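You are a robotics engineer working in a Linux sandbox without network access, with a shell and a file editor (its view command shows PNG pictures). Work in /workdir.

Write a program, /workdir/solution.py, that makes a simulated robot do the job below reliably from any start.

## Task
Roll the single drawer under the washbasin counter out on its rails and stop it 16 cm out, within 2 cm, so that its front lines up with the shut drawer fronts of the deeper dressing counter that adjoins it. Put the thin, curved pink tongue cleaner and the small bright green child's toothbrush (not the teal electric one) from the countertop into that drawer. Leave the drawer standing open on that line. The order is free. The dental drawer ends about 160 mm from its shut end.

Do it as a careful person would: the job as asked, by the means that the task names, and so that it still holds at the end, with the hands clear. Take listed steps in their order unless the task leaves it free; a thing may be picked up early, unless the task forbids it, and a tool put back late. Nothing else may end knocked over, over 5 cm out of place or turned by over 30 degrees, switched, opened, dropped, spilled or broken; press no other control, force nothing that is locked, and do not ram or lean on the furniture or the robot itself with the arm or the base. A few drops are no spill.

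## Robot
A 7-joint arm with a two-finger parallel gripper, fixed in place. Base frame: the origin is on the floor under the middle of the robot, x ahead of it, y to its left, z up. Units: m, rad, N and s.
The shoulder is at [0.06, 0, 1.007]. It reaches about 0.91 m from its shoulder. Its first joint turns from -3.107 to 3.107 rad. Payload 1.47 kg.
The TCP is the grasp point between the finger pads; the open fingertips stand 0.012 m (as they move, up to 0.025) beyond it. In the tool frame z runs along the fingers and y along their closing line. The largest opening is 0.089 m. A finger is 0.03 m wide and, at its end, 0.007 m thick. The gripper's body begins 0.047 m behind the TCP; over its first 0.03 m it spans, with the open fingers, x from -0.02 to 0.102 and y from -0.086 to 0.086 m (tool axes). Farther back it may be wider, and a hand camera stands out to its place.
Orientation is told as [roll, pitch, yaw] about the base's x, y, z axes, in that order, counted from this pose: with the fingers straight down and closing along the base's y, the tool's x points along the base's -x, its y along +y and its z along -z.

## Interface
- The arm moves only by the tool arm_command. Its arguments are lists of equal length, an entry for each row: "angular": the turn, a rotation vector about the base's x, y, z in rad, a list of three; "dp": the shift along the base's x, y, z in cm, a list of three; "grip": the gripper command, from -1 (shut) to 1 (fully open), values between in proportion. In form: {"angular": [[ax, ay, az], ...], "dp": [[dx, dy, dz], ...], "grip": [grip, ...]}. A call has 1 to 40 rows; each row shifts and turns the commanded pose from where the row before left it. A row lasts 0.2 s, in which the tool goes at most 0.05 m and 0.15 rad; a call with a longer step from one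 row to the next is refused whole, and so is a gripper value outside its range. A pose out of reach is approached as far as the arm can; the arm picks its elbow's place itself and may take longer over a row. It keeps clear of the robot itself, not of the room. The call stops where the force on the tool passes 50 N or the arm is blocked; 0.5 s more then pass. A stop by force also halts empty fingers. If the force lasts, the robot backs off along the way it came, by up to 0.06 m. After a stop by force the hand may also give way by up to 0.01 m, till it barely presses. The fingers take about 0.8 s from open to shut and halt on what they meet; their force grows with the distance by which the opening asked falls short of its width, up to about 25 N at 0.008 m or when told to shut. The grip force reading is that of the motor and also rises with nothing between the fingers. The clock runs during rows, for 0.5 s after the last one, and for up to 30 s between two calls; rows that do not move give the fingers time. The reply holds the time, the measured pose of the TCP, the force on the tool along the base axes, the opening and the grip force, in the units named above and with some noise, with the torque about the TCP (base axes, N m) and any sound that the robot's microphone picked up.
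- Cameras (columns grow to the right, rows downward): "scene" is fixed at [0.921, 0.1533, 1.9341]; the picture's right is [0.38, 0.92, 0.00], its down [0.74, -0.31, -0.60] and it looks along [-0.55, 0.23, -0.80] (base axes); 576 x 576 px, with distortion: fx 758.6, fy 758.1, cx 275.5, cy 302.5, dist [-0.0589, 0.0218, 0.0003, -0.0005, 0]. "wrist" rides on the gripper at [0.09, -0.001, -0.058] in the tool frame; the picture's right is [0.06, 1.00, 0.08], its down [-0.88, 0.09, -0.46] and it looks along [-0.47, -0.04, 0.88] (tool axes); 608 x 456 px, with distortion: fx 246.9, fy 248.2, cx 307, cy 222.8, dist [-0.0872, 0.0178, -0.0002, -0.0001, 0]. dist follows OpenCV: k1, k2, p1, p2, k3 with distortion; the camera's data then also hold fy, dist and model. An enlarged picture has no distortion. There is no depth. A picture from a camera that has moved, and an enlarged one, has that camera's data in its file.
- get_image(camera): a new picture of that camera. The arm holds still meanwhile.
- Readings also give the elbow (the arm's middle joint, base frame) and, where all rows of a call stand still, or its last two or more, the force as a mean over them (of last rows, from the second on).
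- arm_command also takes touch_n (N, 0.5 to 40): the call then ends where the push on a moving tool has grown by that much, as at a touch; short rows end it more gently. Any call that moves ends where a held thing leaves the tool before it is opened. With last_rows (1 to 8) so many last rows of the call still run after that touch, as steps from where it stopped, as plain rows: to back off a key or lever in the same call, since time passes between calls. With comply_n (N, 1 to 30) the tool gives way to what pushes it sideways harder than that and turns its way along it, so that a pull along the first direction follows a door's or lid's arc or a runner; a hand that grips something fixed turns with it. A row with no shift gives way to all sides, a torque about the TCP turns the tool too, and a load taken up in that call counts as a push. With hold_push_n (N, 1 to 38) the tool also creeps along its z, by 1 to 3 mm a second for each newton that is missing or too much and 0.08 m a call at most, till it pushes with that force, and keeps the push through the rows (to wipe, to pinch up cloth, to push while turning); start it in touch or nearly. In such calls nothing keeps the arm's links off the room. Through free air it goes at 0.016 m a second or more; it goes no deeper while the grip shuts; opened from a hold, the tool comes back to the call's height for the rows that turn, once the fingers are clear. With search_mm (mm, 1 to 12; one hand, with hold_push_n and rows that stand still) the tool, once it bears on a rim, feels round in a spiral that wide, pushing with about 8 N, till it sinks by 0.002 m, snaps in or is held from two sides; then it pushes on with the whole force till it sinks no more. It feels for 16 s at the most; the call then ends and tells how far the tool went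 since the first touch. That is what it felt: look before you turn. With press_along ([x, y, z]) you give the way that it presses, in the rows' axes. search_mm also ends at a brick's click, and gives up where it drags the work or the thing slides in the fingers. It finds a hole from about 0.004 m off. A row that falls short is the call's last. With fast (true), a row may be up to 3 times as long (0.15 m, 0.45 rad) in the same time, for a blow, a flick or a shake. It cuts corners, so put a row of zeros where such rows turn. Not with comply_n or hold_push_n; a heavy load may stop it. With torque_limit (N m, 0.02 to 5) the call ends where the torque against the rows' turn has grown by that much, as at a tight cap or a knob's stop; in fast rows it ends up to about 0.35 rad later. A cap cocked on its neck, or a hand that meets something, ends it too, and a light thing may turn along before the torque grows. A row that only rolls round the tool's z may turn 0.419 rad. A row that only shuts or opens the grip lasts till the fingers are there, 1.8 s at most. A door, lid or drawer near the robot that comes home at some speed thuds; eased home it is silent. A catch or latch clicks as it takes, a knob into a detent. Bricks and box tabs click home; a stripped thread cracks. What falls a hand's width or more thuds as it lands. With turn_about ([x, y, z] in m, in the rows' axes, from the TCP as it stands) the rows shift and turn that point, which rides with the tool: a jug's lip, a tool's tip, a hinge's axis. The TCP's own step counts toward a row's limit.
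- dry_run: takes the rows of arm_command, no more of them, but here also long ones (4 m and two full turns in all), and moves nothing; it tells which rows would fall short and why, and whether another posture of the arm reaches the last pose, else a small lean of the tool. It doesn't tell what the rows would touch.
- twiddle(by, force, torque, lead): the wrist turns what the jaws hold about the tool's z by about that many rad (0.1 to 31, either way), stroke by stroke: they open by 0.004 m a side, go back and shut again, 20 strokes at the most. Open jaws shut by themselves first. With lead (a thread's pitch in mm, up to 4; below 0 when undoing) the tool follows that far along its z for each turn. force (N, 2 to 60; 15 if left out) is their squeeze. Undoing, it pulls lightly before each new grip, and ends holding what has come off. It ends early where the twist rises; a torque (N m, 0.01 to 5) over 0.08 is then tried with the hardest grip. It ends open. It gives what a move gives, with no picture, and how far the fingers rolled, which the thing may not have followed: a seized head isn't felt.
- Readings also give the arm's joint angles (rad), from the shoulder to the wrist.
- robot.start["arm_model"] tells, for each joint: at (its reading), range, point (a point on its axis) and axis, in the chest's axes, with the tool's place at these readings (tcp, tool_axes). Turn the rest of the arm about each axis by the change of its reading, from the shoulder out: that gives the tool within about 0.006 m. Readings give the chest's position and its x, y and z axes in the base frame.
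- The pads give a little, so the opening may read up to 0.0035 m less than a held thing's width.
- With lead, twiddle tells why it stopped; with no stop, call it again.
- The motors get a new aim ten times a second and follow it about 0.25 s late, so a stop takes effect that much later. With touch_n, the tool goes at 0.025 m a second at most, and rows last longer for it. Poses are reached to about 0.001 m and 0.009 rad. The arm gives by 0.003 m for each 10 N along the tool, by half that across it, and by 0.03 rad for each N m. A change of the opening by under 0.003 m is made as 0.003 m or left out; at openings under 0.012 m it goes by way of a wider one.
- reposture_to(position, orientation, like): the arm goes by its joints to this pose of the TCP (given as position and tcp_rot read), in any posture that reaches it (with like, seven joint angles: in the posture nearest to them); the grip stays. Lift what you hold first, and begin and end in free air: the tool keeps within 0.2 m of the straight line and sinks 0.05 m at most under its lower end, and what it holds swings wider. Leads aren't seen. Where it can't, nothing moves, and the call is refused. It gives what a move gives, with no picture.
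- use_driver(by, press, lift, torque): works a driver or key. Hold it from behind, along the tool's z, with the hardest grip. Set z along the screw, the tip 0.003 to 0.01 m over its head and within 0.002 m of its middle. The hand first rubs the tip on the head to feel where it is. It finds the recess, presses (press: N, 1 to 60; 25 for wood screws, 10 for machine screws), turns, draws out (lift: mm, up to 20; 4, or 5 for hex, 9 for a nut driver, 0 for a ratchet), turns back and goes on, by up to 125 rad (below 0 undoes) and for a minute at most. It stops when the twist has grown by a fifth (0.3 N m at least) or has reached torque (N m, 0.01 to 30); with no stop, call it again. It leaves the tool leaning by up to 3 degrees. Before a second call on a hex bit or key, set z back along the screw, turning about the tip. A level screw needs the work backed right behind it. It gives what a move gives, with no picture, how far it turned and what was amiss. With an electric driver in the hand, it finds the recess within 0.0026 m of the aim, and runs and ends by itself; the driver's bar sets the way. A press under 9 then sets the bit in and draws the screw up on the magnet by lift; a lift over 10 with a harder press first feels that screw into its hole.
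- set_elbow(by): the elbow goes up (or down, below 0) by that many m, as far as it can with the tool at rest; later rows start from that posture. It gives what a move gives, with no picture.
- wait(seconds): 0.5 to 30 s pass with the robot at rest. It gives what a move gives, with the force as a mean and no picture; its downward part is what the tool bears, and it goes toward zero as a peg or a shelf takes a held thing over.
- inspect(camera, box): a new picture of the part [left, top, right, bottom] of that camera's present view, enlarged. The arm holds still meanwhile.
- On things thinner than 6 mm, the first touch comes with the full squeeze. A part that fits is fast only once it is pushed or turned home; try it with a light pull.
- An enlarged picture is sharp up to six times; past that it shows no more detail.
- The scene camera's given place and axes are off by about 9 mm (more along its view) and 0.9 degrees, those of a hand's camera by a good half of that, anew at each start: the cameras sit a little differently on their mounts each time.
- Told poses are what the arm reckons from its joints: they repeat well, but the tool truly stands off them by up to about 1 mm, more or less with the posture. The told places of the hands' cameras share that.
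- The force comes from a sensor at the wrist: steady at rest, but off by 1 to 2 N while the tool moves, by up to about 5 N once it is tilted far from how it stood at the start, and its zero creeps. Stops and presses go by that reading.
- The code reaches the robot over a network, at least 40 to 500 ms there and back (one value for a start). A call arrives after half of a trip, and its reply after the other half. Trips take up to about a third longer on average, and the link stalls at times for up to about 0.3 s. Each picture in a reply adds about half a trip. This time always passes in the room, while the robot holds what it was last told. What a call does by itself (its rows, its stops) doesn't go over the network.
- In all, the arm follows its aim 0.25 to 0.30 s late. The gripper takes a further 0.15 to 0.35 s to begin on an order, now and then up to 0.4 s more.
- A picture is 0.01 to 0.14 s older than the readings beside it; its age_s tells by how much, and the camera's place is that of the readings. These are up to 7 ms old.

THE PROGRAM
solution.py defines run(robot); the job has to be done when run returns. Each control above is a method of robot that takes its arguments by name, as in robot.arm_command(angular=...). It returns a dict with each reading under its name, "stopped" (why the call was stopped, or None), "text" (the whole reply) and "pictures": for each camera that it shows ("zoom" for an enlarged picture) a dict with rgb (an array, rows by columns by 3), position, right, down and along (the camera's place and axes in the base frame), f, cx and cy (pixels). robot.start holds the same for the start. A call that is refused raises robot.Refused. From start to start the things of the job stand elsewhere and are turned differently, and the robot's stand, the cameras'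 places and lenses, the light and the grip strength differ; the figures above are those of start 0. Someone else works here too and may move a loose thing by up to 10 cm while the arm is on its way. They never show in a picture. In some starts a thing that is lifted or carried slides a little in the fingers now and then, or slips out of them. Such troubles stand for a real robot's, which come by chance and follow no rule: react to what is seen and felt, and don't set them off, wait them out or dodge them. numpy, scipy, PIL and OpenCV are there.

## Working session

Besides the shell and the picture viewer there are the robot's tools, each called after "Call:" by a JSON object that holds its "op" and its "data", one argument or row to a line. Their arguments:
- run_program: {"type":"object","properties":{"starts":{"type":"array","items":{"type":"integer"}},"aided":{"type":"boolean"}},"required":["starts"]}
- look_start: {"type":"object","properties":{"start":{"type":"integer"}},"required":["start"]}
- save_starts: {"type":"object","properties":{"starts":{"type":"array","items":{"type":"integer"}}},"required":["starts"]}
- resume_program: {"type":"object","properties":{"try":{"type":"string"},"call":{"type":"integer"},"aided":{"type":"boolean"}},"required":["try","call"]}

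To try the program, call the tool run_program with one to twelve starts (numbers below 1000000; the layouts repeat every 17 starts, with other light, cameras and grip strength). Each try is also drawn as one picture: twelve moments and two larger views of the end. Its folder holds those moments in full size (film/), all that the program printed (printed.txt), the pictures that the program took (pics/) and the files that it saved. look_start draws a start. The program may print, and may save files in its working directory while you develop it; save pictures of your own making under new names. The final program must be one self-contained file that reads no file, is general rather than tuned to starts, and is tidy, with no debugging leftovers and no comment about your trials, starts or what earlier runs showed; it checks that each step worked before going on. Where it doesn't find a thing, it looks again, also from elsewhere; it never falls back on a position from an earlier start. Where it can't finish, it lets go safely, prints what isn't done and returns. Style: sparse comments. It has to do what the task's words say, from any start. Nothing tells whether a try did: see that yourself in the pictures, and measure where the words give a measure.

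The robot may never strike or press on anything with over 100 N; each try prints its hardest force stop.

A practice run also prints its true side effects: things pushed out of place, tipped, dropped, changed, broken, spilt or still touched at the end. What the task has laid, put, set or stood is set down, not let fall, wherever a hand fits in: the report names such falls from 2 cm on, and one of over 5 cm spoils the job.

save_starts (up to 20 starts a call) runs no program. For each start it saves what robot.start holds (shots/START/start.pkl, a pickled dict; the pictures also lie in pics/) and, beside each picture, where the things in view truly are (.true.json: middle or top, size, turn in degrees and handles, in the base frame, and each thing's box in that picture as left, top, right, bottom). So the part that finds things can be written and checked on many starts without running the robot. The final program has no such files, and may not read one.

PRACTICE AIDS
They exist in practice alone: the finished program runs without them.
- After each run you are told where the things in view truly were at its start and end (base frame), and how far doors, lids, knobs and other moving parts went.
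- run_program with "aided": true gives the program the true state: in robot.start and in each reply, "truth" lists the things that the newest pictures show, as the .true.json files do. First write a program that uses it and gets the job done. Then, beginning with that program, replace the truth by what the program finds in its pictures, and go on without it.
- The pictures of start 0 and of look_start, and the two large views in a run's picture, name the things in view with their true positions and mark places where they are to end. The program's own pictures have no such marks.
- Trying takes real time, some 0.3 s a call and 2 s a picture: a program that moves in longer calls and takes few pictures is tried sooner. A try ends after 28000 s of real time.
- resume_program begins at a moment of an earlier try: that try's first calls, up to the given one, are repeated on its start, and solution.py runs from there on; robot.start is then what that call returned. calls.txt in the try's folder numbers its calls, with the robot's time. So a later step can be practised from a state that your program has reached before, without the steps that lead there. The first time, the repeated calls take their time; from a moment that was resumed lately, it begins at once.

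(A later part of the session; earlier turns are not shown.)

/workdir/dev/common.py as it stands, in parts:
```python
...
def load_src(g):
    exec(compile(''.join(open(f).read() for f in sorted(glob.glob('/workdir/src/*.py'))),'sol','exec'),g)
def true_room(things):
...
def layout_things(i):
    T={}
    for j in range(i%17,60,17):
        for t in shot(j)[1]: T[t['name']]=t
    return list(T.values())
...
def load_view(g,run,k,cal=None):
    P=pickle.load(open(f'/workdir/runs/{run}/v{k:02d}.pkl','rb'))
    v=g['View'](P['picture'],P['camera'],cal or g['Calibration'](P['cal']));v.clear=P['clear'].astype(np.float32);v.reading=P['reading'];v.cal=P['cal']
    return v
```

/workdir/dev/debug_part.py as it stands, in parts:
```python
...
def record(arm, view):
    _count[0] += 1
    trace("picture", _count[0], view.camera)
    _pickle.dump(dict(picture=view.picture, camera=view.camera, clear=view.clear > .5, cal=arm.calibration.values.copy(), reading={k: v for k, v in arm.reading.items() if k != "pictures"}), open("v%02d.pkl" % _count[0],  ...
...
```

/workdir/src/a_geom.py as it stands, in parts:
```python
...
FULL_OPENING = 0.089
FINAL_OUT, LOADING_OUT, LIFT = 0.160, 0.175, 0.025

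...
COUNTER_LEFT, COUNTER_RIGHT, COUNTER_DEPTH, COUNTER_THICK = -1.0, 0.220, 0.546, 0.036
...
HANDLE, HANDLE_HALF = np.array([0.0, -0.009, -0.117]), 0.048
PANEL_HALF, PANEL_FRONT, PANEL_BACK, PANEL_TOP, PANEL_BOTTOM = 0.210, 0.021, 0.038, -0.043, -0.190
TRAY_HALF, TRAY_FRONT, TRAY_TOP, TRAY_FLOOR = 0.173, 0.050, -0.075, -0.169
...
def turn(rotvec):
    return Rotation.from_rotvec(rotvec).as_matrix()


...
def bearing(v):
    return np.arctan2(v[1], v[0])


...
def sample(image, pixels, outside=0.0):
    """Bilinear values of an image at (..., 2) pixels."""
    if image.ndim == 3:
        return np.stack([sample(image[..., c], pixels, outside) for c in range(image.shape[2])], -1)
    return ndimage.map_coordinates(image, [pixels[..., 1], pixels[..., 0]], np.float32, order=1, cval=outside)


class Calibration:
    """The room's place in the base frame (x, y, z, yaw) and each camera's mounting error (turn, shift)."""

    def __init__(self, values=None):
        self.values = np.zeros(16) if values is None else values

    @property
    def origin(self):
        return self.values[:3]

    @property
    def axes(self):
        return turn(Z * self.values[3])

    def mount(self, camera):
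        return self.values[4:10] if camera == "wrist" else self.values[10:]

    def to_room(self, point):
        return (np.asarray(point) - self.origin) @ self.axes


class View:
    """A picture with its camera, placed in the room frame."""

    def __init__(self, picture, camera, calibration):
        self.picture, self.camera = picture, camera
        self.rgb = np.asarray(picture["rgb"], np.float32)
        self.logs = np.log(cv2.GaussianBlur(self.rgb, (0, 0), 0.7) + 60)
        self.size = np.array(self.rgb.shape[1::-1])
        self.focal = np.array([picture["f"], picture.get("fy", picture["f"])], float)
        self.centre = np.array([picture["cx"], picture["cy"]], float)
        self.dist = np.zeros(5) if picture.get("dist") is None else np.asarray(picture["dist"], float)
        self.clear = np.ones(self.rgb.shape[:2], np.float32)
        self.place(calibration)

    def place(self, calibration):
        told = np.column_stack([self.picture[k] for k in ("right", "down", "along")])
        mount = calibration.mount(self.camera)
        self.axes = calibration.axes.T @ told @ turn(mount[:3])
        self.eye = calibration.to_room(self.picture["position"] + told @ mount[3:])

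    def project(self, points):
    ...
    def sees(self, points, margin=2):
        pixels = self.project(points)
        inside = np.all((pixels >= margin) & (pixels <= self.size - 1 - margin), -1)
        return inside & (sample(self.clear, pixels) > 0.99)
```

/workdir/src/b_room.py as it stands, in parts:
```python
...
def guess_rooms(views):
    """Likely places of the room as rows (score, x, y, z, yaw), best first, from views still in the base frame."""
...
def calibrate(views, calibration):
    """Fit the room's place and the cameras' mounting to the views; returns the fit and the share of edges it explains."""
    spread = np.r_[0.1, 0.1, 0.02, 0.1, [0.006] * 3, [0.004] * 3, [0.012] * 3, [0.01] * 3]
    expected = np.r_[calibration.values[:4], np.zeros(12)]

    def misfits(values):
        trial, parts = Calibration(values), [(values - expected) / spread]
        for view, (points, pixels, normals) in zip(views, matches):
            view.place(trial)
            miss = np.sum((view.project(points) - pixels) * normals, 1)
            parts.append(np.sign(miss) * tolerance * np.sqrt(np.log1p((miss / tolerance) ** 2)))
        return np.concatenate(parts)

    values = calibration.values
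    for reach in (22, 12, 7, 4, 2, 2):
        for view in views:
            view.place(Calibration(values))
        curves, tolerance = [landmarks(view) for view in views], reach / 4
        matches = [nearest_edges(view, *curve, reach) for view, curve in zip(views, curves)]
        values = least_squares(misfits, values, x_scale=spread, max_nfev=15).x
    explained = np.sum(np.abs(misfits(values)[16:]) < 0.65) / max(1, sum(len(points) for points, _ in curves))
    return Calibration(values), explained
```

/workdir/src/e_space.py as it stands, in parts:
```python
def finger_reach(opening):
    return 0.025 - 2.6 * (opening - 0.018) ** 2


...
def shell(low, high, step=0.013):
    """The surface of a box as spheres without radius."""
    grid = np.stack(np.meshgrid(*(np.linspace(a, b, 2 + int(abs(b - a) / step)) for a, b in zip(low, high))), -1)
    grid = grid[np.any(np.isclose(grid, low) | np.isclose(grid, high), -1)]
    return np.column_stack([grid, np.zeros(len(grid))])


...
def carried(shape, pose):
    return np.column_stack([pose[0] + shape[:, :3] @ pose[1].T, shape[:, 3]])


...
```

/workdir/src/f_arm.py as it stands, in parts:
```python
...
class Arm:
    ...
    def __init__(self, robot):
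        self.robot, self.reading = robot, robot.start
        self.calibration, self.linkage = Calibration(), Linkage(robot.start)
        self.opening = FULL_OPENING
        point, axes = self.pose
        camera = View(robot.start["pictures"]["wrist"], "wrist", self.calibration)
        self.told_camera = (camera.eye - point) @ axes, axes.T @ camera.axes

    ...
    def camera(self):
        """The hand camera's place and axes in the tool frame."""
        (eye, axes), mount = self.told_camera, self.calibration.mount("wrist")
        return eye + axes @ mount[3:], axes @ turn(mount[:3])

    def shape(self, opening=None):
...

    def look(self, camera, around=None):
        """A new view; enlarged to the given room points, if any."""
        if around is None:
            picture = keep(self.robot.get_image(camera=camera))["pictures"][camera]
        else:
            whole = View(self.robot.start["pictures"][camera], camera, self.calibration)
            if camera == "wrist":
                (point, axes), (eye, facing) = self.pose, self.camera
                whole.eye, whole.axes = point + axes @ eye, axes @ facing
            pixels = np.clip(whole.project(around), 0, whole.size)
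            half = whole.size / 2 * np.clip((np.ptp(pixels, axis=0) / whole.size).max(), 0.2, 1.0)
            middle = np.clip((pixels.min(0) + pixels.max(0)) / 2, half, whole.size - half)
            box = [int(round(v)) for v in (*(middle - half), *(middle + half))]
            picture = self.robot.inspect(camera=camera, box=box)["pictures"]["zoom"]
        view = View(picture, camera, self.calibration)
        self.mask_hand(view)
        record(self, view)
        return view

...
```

View /workdir/my/a.png

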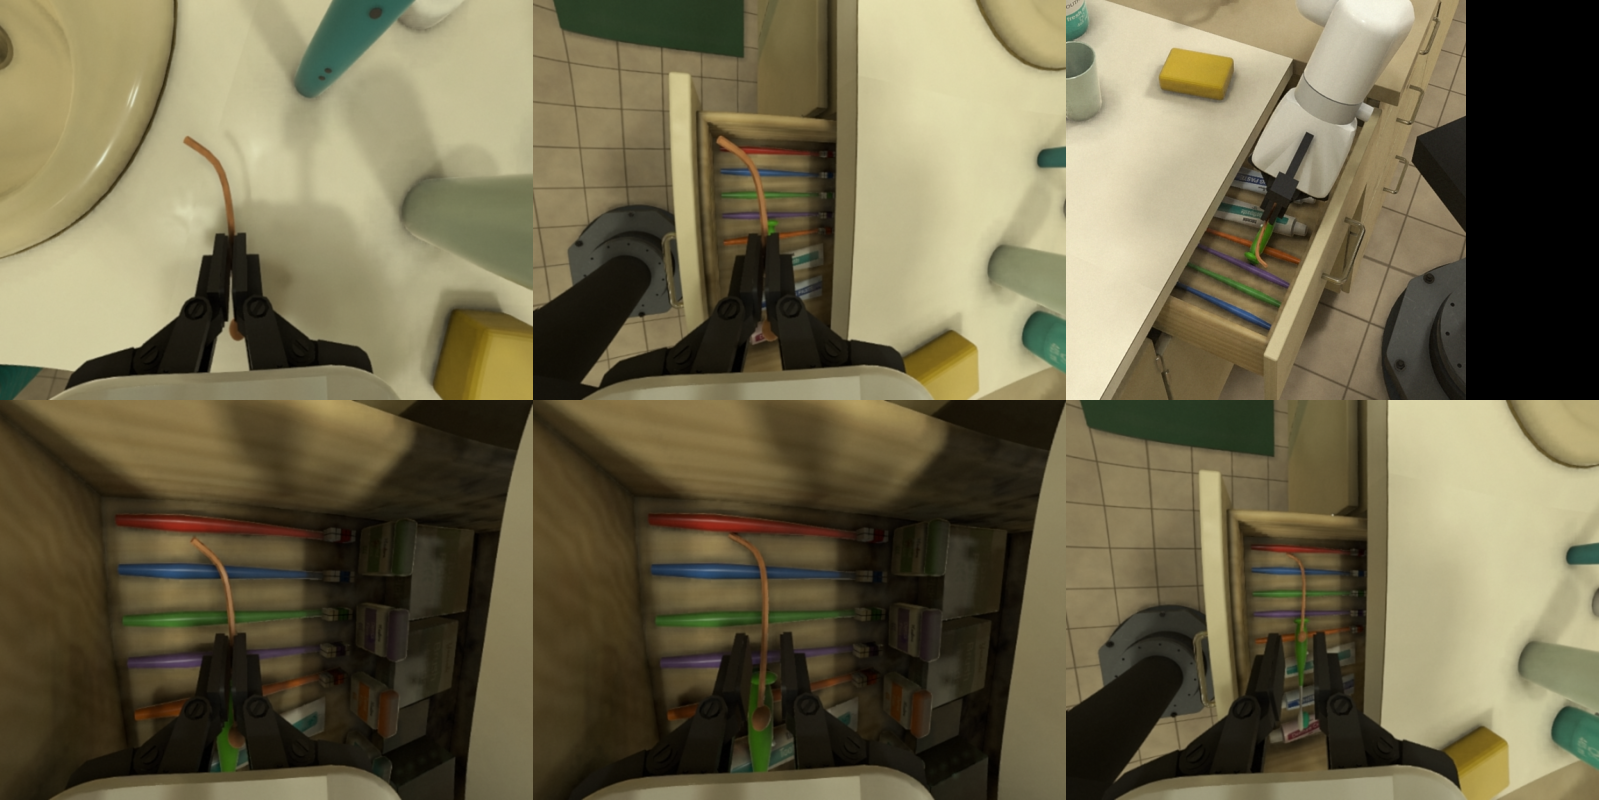

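```bash
cd /workdir && cat > dev/t.py <<'E'
from common import *
load_src(globals())
rows=[]
for r in (0,5,12,16):
    row=[]
    for k in (5,9):
        try:v=load_view(globals(),f'010_start{r}',k)
        except: v=load_view(globals(),f'010_start{r}',5)
        g=np.stack(np.meshgrid(np.arange(-.26,.26,.001),np.arange(.03,-.22,-.001),[-.117 if k==5 else -.043]),-1)[:,:,0]
        im=sample(v.rgb,v.project(g))[...,::-1].astype(np.uint8).copy()
        if k==5:
            for x in(-.06,.06): cv2.circle(im,(int((x+.26)*1e3),39),2,(0,0,255),-1)
        row.append(im)
    rows.append(np.hstack(row))
cv2.imwrite('my/a.png',np.vstack(rows))
E
python dev/t.py
```

```text
(no output)
```

View /workdir/my/a.png

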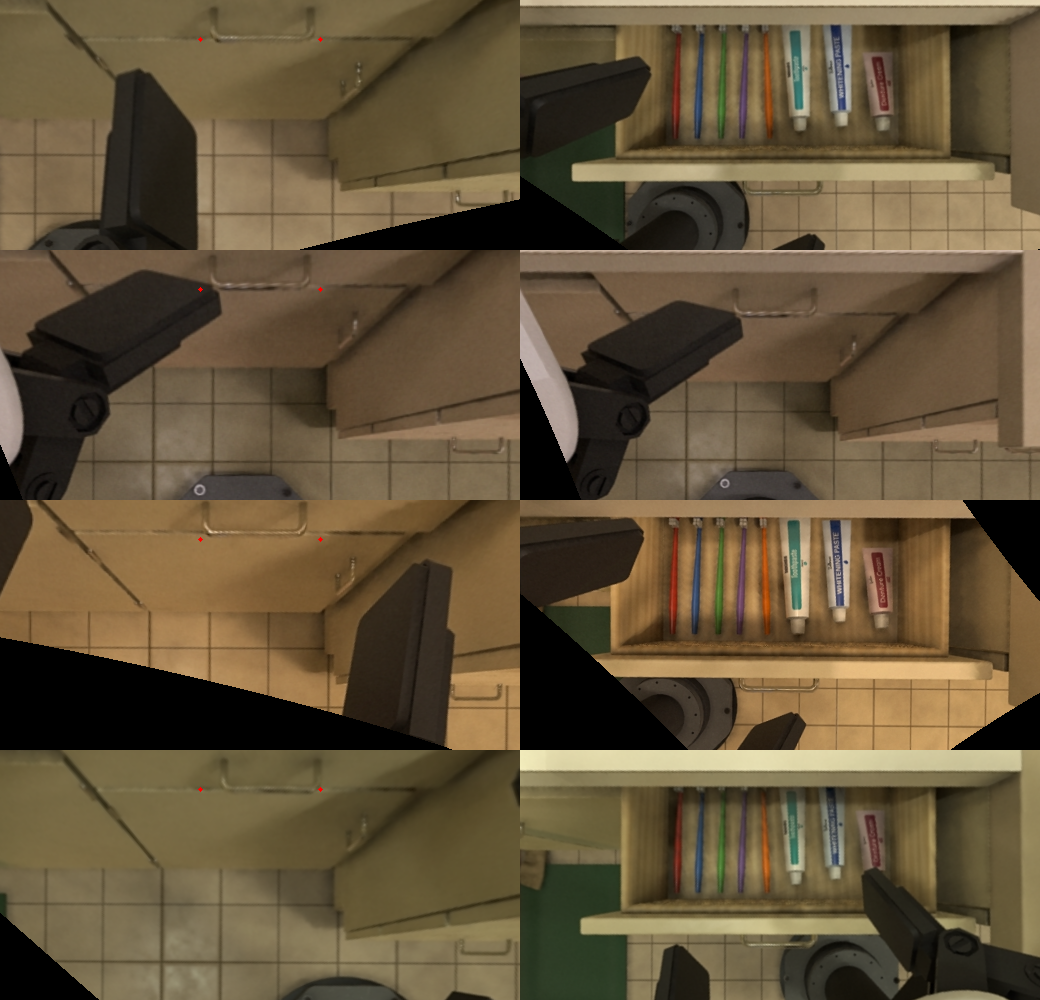

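```bash
cd /workdir && cat > src/c_things.py <<'E'


Thing = namedtuple("Thing", "grip axis shape coloured")
Thing.__doc__ = "Where to grip it, its direction there, its spheres (x, y, z, radius), and how many of them bear its colour."


def ramp(value, low, high):
    return np.clip((value - low) / (high - low), 0, 1)


def colour_mask(view, white, colour):
    """How well each pixel has the colour, 0 to 1, given the colour of the countertop."""
    red, green, blue = np.log(cv2.GaussianBlur(view.rgb, (0, 0), 0.6) * (white[1] / white) + 8).transpose(2, 0, 1)
    red, blue = red - green, blue - green
    if colour == "green":
        return ramp(red, -0.17, -0.3) * ramp(blue, -0.3, -0.5)
    if colour == "teal":
        return ramp(red, -0.2, -0.35) * ramp(blue, -0.2, -0.1)
    if colour == "yellow":
        return ramp(red, -0.08, 0.0) * ramp(blue, -0.35, -0.55)
    return ramp(red + 0.4 * np.minimum(blue, -0.08), 0.03, 0.11)


def counter_grid(height):
    return np.stack(np.meshgrid(np.arange(-0.36, 0.3, CELL), np.arange(-0.02, 0.45, CELL), height), -1)[:, :, 0]


def counter_colour(views):
    spots = counter_grid(0)[20:190:6, 70:280:6].reshape(-1, 3)
    colours = np.vstack([sample(view.rgb, view.project(spots[view.sees(spots)])) for view in views])
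    colours = colours[colours.max(1) <= max(248, np.percentile(colours.max(1), 40))]
    return np.median(colours[colours.sum(1) >= np.percentile(colours.sum(1), 60)], 0)


def agreement(views, masks, heights):
    """For each cell of the countertop, how far the views agree that the points at these heights have the colour."""
    total = count = 0
    for height, (view, mask) in product(heights, zip(views, masks)):
        pixels = view.project(counter_grid(height))
        total, count = total + sample(mask * view.clear, pixels), count + sample(view.clear, pixels)
    return total / np.maximum(count, 2 * len(heights))


def patches(score, level):
    """The connected parts of the countertop that score above level, as rows (x, y, score); the largest first."""
    labels, count = ndimage.label(ndimage.binary_dilation(score > level, iterations=2))
    cells = np.dstack([counter_grid(0)[..., :2], score])
    return sorted((cells[(labels == k + 1) & (score > level)] for k in range(count)), key=len, reverse=True)


def spine(patch):
    """A patch's weighted middle, its long direction, and how far along that each cell lies."""
    points = patch * [1, 1, 0]
    middle = np.average(points, 0, patch[:, 2])
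    along = np.linalg.svd(points - middle, full_matrices=False)[2][0]
    return middle, along, (points - middle) @ along


def toothbrush_at(foot, axis):
    lengths = np.arange(0.006, 0.16, 0.004)
    radii = np.interp(lengths, [0.006, 0.014, 0.03, 0.05, 0.095, 0.13, 0.145], [0.014, 0.009, 0.011, 0.011, 0.004, 0.004, 0.009])
    return Thing(foot + 0.11 * axis, axis, np.column_stack([foot + np.outer(lengths, axis), radii]), 23)


def find_toothbrush(views, white):
    masks = [colour_mask(view, white, "green") for view in views]
    for patch in patches(agreement(views, masks, [0.011]), 0.72)[:1]:
        middle, along, spread = spine(patch)
        if np.ptp(spread) > 0.065:
            towards_head = np.sign(spread.max() + spread.min())
            foot = middle + towards_head * along * (towards_head * spread).min()
            return toothbrush_at(foot + 0.01 * Z, towards_head * along)
    upright = cv2.GaussianBlur(agreement(views, masks, [0.01, 0.03, 0.05, 0.065, 0.08]), (0, 0), 1.5)
    for patch in patches(upright, max(0.42, 0.85 * upright.max()))[:1]:
        return toothbrush_at(spine(patch)[0], Z)
    return None


def find_cleaner(views, white):
    pink = agreement(views, [colour_mask(view, white, "pink") for view in views], [0.004])
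    for patch in patches(pink - ndimage.grey_opening(pink, 13), 0.36):
        middle, along, spread = spine(patch)
        if 0.08 < np.ptp(spread) < 0.17 and np.percentile(patch[:, 2], 75) > 0.5:
            grip, axis, _ = spine(patch[np.abs(spread) < np.abs(spread).min() + 0.022])
            stations = np.arange(spread.min(), spread.max(), 0.003)
            weights = patch[:, 2] * np.exp(-np.abs(spread - stations[:, None]) / 0.002)
            line = weights @ patch[:, :2] / weights.sum(1, keepdims=True)
            radii = np.clip(0.0028 * weights.sum(1) / np.median(weights.sum(1)), 0.0028, 0.007)
            return Thing(grip + 0.004 * Z, axis, np.column_stack([line, np.full(len(line), 0.004), radii]), len(line))
    return None


def find_cup(views):
    """The cup as a post, by the circle of its rim."""
    offsets = np.add.outer(1j * np.arange(-24, 25), np.arange(-24, 25))
    best = (0.2, [])
    for height in np.arange(0.085, 0.112, 0.005):
        grid, edges = counter_grid(height), 0
        for view in views:
            gy, gx = np.gradient(sample(view.logs.mean(-1), view.project(grid)))
            seen = ndimage.binary_erosion(view.sees(grid), iterations=2)
            edges = edges + seen * (gx + 1j * gy) ** 2 / (gx ** 2 + gy ** 2 + 0.02 ** 2) / len(views)
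        for radius in np.arange(0.03, 0.041, 0.002):
            ring = np.exp(-(np.abs(offsets) - radius / CELL) ** 2)
            ring = ring * np.exp(2j * np.angle(offsets)) / ring.sum()
            score = sum(cv2.filter2D(part(edges).astype(float), -1, part(ring)) for part in (np.real, np.imag))
            score *= (grid[..., 0] < COUNTER_RIGHT - 0.02) & (grid[..., 1] < 0.42)
            if score.max() > best[0]:
                x, y, _ = grid.reshape(-1, 3)[score.argmax()]
                best = (score.max(), [(x, y, radius + 0.004, height + 0.006)])
    trace("cup", best[0])
    return best[1]


def find_obstacles(views, white):
    """The other things near the counter's front, as posts (x, y, radius, top)."""
    posts = find_cup(views)
    teal = agreement(views, [colour_mask(view, white, "teal") for view in views], [0.008, 0.02, 0.105, 0.125])
    for patch in patches(teal, 0.55):
        if len(patch) > 30:
            x, y, _ = spine(patch)[0]
            posts += [(x, y, 0.039, 0.195)] if len(patch) > 330 else [(x, y, 0.017, 0.15), (x, y, 0.012, 0.23)]
    for patch in patches(agreement(views, [colour_mask(view, white, "yellow") for view in views], [0.025]), 0.6)[:1]:
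        posts += [(x, y, 0.009, 0.035) for x, y in np.unique(np.round(patch[:, :2] / 0.014), axis=0) * 0.014]
    return posts


def silhouette(view, spheres):
    drawn = np.zeros(view.clear.shape, np.uint8)
    pixels = np.clip(view.project(spheres[:, :3]), -2e3, 2e3)
    sizes = view.focal[0] * spheres[:, 3] / np.maximum((spheres[:, :3] - view.eye) @ view.axes[:, 2], 0.02)
    for (x, y), size in zip(np.round(16 * pixels).astype(int).tolist(), sizes):
        cv2.circle(drawn, (x, y), int(16 * size), 1, -1, shift=4)
    return (drawn > 0) & (view.clear > 0.5)


def likenesses(view, mask, shapes):
    """How well each of some nearby shapes matches the coloured patch there: shared area over joint area."""
    drawn = [silhouette(view, shape) for shape in shapes]
    labels = ndimage.label(mask * view.clear > 0.5)[0]
    patch = np.isin(labels, np.unique(labels[np.any(drawn, 0)])) & (labels > 0)
    return np.array([np.count_nonzero(area & patch) / max(1, np.count_nonzero(area | patch)) for area in drawn])


def drawer_opening(view):
    """How far out the drawer stands: by the lit top of its front panel, or by the handle while that is hidden."""
    def slopes(xs, ys, height):
        grid = np.stack(np.meshgrid(xs, ys, height), -1)[:, :, 0]
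        light = np.where(view.sees(grid), sample(view.logs.mean(-1), view.project(grid)), np.nan)
        return np.nan_to_num(np.gradient(light, axis=0))

    xs, outs = np.arange(-0.195, 0.2, 0.005), np.arange(0.046, 0.28, 0.0005)
    front, back = -slopes(xs, PANEL_FRONT - outs, PANEL_TOP), slopes(xs, PANEL_BACK - outs, PANEL_TOP)
    front, back = (np.percentile(slope, 60, axis=1) for slope in (front, back))
    stripe = np.sqrt(np.maximum(front, 0) * np.maximum(back, 0))
    trace("stripe", stripe.max(), outs[stripe.argmax()])
    if stripe.max() > 0.008:
        return outs[stripe.argmax()]
    outs = np.arange(-0.012, 0.07, 0.0005)
    busy = np.abs(slopes(xs, HANDLE[1] - outs, HANDLE[2]))
    bar = np.percentile(busy[:, np.abs(xs) < HANDLE_HALF - 0.01], 40, axis=1) - np.median(busy, axis=1)
    bar = ndimage.gaussian_filter1d(bar, 7, mode="constant")
    trace("bar", bar.max(), outs[bar.argmax()])
    return outs[bar.argmax()] if bar.max() > 0.002 else None


def drawer_streak(view, mask, out):
    """The ends (x) of a streak of colour that runs across what the drawer usually holds, or None."""
    xs = np.arange(-TRAY_HALF, TRAY_HALF, CELL)
    grid = np.stack(np.meshgrid(xs, np.linspace(min(TRAY_FRONT - out, 0), 0.01, 130), TRAY_FLOOR + 0.022), -1)[:, :, 0]
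    hit = sample(mask * view.clear, view.project(grid)).max(0) > 0.6
    runs = ndimage.find_objects(ndimage.label(ndimage.binary_closing(hit, iterations=2))[0])
    longest = max((xs[run] for run in runs), key=len, default=xs[:1])
    return longest[[0, -1]] if np.ptp(longest) > 0.055 else None
E
python - <<'E'
s=open('/workdir/src/a_geom.py').read()
s=s.replace('''FINAL_OUT,''','''CELL = 0.002
FINAL_OUT,''')
s=s.replace('''"""The room's place in the base frame (x, y, z, yaw) and each camera's mounting error (turn, shift)."""''','''"""The room's place in the base frame (x, y, z, yaw) and the hand camera's mounting error (turn, shift)."""''')
s=s.replace('''    def __init__(self, values=None):
        self.values = np.zeros(16) if values is None else values

    @property
    def origin(self):
        return self.values[:3]

    @property
    def axes(self):
        return turn(Z * self.values[3])

    def mount(self, camera):
        return self.values[4:10] if camera == "wrist" else self.values[10:]

''','''    def __init__(self, values=()):
        self.values = np.r_[values, np.zeros(10)][:10]
        self.origin, self.axes = self.values[:3], turn(Z * self.values[3])

    def mounted(self, eye, axes):
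        return eye + axes @ self.values[7:], axes @ turn(self.values[4:7])

''')
s=s.replace('''    def __init__(self, picture, camera, calibration):
        self.picture, self.camera = picture, camera
''','''    def __init__(self, picture, calibration):
        self.told = np.array(picture["position"]), np.column_stack([picture[k] for k in ("right", "down", "along")])
''')
s=s.replace('''        told = np.column_stack([self.picture[k] for k in ("right", "down", "along")])
        mount = calibration.mount(self.camera)
        self.axes = calibration.axes.T @ told @ turn(mount[:3])
        self.eye = calibration.to_room(self.picture["position"] + told @ mount[3:])
''','''        eye, axes = calibration.mounted(*self.told)
        self.eye, self.axes = calibration.to_room(eye), calibration.axes.T @ axes
''')
open('/workdir/src/a_geom.py','w').write(s)
s=open('/workdir/src/b_room.py').read()
s=s.replace(", [0.006] * 3, [0.004] * 3, [0.012] * 3, [0.01] * 3]",", 0.006, 0.006, 0.006, 0.003, 0.003, 0.005]").replace("np.zeros(12)","np.zeros(6)").replace("[16:]","[10:]").replace("the cameras' mounting","the camera's mounting")
open('/workdir/src/b_room.py','w').write(s)
s=open('/workdir/dev/common.py').read()
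s=s.replace("P['picture'],P['camera'],cal","P['picture'],cal")
open('/workdir/dev/common.py','w').write(s)

s=open('/workdir/src/f_arm.py').read()
s=s.replace('''        camera = View(robot.start["pictures"]["wrist"], "wrist", self.calibration)''','''        camera = View(robot.start["pictures"]["wrist"], self.calibration)''')
s=s.replace('''        (eye, axes), mount = self.told_camera, self.calibration.mount("wrist")
        return eye + axes @ mount[3:], axes @ turn(mount[:3])
''','''        return self.calibration.mounted(*self.told_camera)
''')
s=s[:s.index('    def look(')]+'''    def look(self):
        return self.view(keep(self.robot.get_image(camera="wrist"))["pictures"]["wrist"])

    def view(self, picture):
        """A view through the hand camera, with the fingers masked out."""
        view = View(picture, self.calibration)
        half, tip = self.width / 2, finger_reach(self.width)
        parts = [shell((-0.02, half - 0.004, tip - 0.05), (0.02, half + 0.018, tip + 0.004)),
                 shell((-0.02, half, -0.06), (0.02, half + 0.05, tip - 0.04)),
                 shell((-0.03, 0, -0.06), (0.026, 0.055, -0.044))]
        for part in parts:
            view.clear[cv2.erode(view.rgb.max(-1), np.ones((5, 5))) > 65] = 1.0
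            for mirror in (1, -1):
                corners = view.project(carried(part * [1, mirror, 1, 1], self.pose)[:, :3])
                cv2.fillConvexPoly(view.clear, cv2.convexHull(np.clip(corners, -1e4, 1e4).astype(np.int32)), 0.0)
        record(self, view, picture)
        return view
'''
open('/workdir/src/f_arm.py','w').write(s)
E
cat > dev/t.py <<'E'
from common import *
load_src(globals())
def trace(*a): print('   ',*[round(float(x),4) if not isinstance(x,str) else x for x in a])
for r in (0,5,12,16):
    th=layout_things(r);T={t['name']:t for t in th};tr=true_room(th)
    V=[load_view(globals(),f'010_start{r}',k,Calibration()) for k in range(2,6)];t=time.time()
    for v in V: T.update({t['name']:t for t in v.reading.get('truth',[])})
    c,ex=calibrate(V,Calibration(guess_rooms(V)[0,1:]));w=counter_colour(V);t1=time.time()
    b,k,o=find_toothbrush(V,w),find_cleaner(V,w),find_obstacles(V,w)
    L=lambda n:c.to_room(T[n]['centre'])[:2]
    print(r,w.round(),'%.1f %.1fs'%(t1-t,time.time()-t1),'brush',b.grip[:2]-L('child toothbrush'),b.axis,'cl',k.grip,np.degrees(bearing(k.axis)).round(),len(k.shape))
    print(np.array([p for p in o if p[3]>.04]).round(3).tolist(),len(o),L('rinsing cup'),L('electric toothbrush'))
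    print(drawer_opening(V[3]))
    if r!=5: print(drawer_opening(load_view(globals(),f'010_start{r}',9,c)))
E
python dev/t.py
```

```text
    cup 0.7836
0 [228. 211. 177.] 2.0 0.9s brush [-0.0004 -0.0014] [0. 0. 1.] cl [-0.166   0.1738  0.004 ] 107.0 45
[[-0.06, 0.282, 0.04, 0.096], [0.141, 0.374, 0.039, 0.195], [-0.145, 0.325, 0.017, 0.15], [-0.145, 0.325, 0.012, 0.23]] 49 [-0.0603  0.2819] [-0.1408  0.3198]
    stripe 0.0027 0.1535
    bar 0.001 -0.0025
None
    stripe 0.0692 0.171
0.1710000000000001
    cup 0.7917
5 [205. 181. 162.] 2.0 0.9s brush [ 0.0007 -0.0017] [0. 0. 1.] cl [-0.168   0.1783  0.004 ] 108.0 46
[[-0.06, 0.258, 0.038, 0.101], [0.141, 0.373, 0.039, 0.195], [-0.145, 0.323, 0.017, 0.15], [-0.145, 0.323, 0.012, 0.23]] 52 [-0.0616  0.2588] [-0.1425  0.3192]
    stripe 0.0041 0.1585
    bar 0.0143 0.004
0.004000000000000014
    cup 0.8378
12 [243. 204. 157.] 2.0 0.8s brush [-0.002 -0.001] [0. 0. 1.] cl [-0.1672  0.1784  0.004 ] 108.0 46
[[-0.034, 0.222, 0.04, 0.106], [0.144, 0.377, 0.039, 0.195], [-0.195, 0.351, 0.017, 0.15], [-0.195, 0.351, 0.012, 0.23]] 51 [-0.0346  0.2208] [-0.1893  0.3433]
    stripe 0.007 0.151
    bar 0.0025 0.002
0.002000000000000012
    stripe 0.0732 0.174
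0.1740000000000001
    cup 0.7433
16 [224. 217. 172.] 2.0 0.8s brush [ 0.0003 -0.0024] [0. 0. 1.] cl [-0.1639  0.1684  0.004 ] 106.0 45
[[0.006, 0.25, 0.038, 0.106], [0.142, 0.371, 0.039, 0.195], [-0.143, 0.322, 0.017, 0.15], [-0.143, 0.322, 0.012, 0.23]] 49 [0.0054 0.2504] [-0.1406  0.318 ]
    stripe 0.0049 0.2075
    bar 0.0026 0.007
0.007000000000000017
    stripe 0.0634 0.172
0.1720000000000001
```

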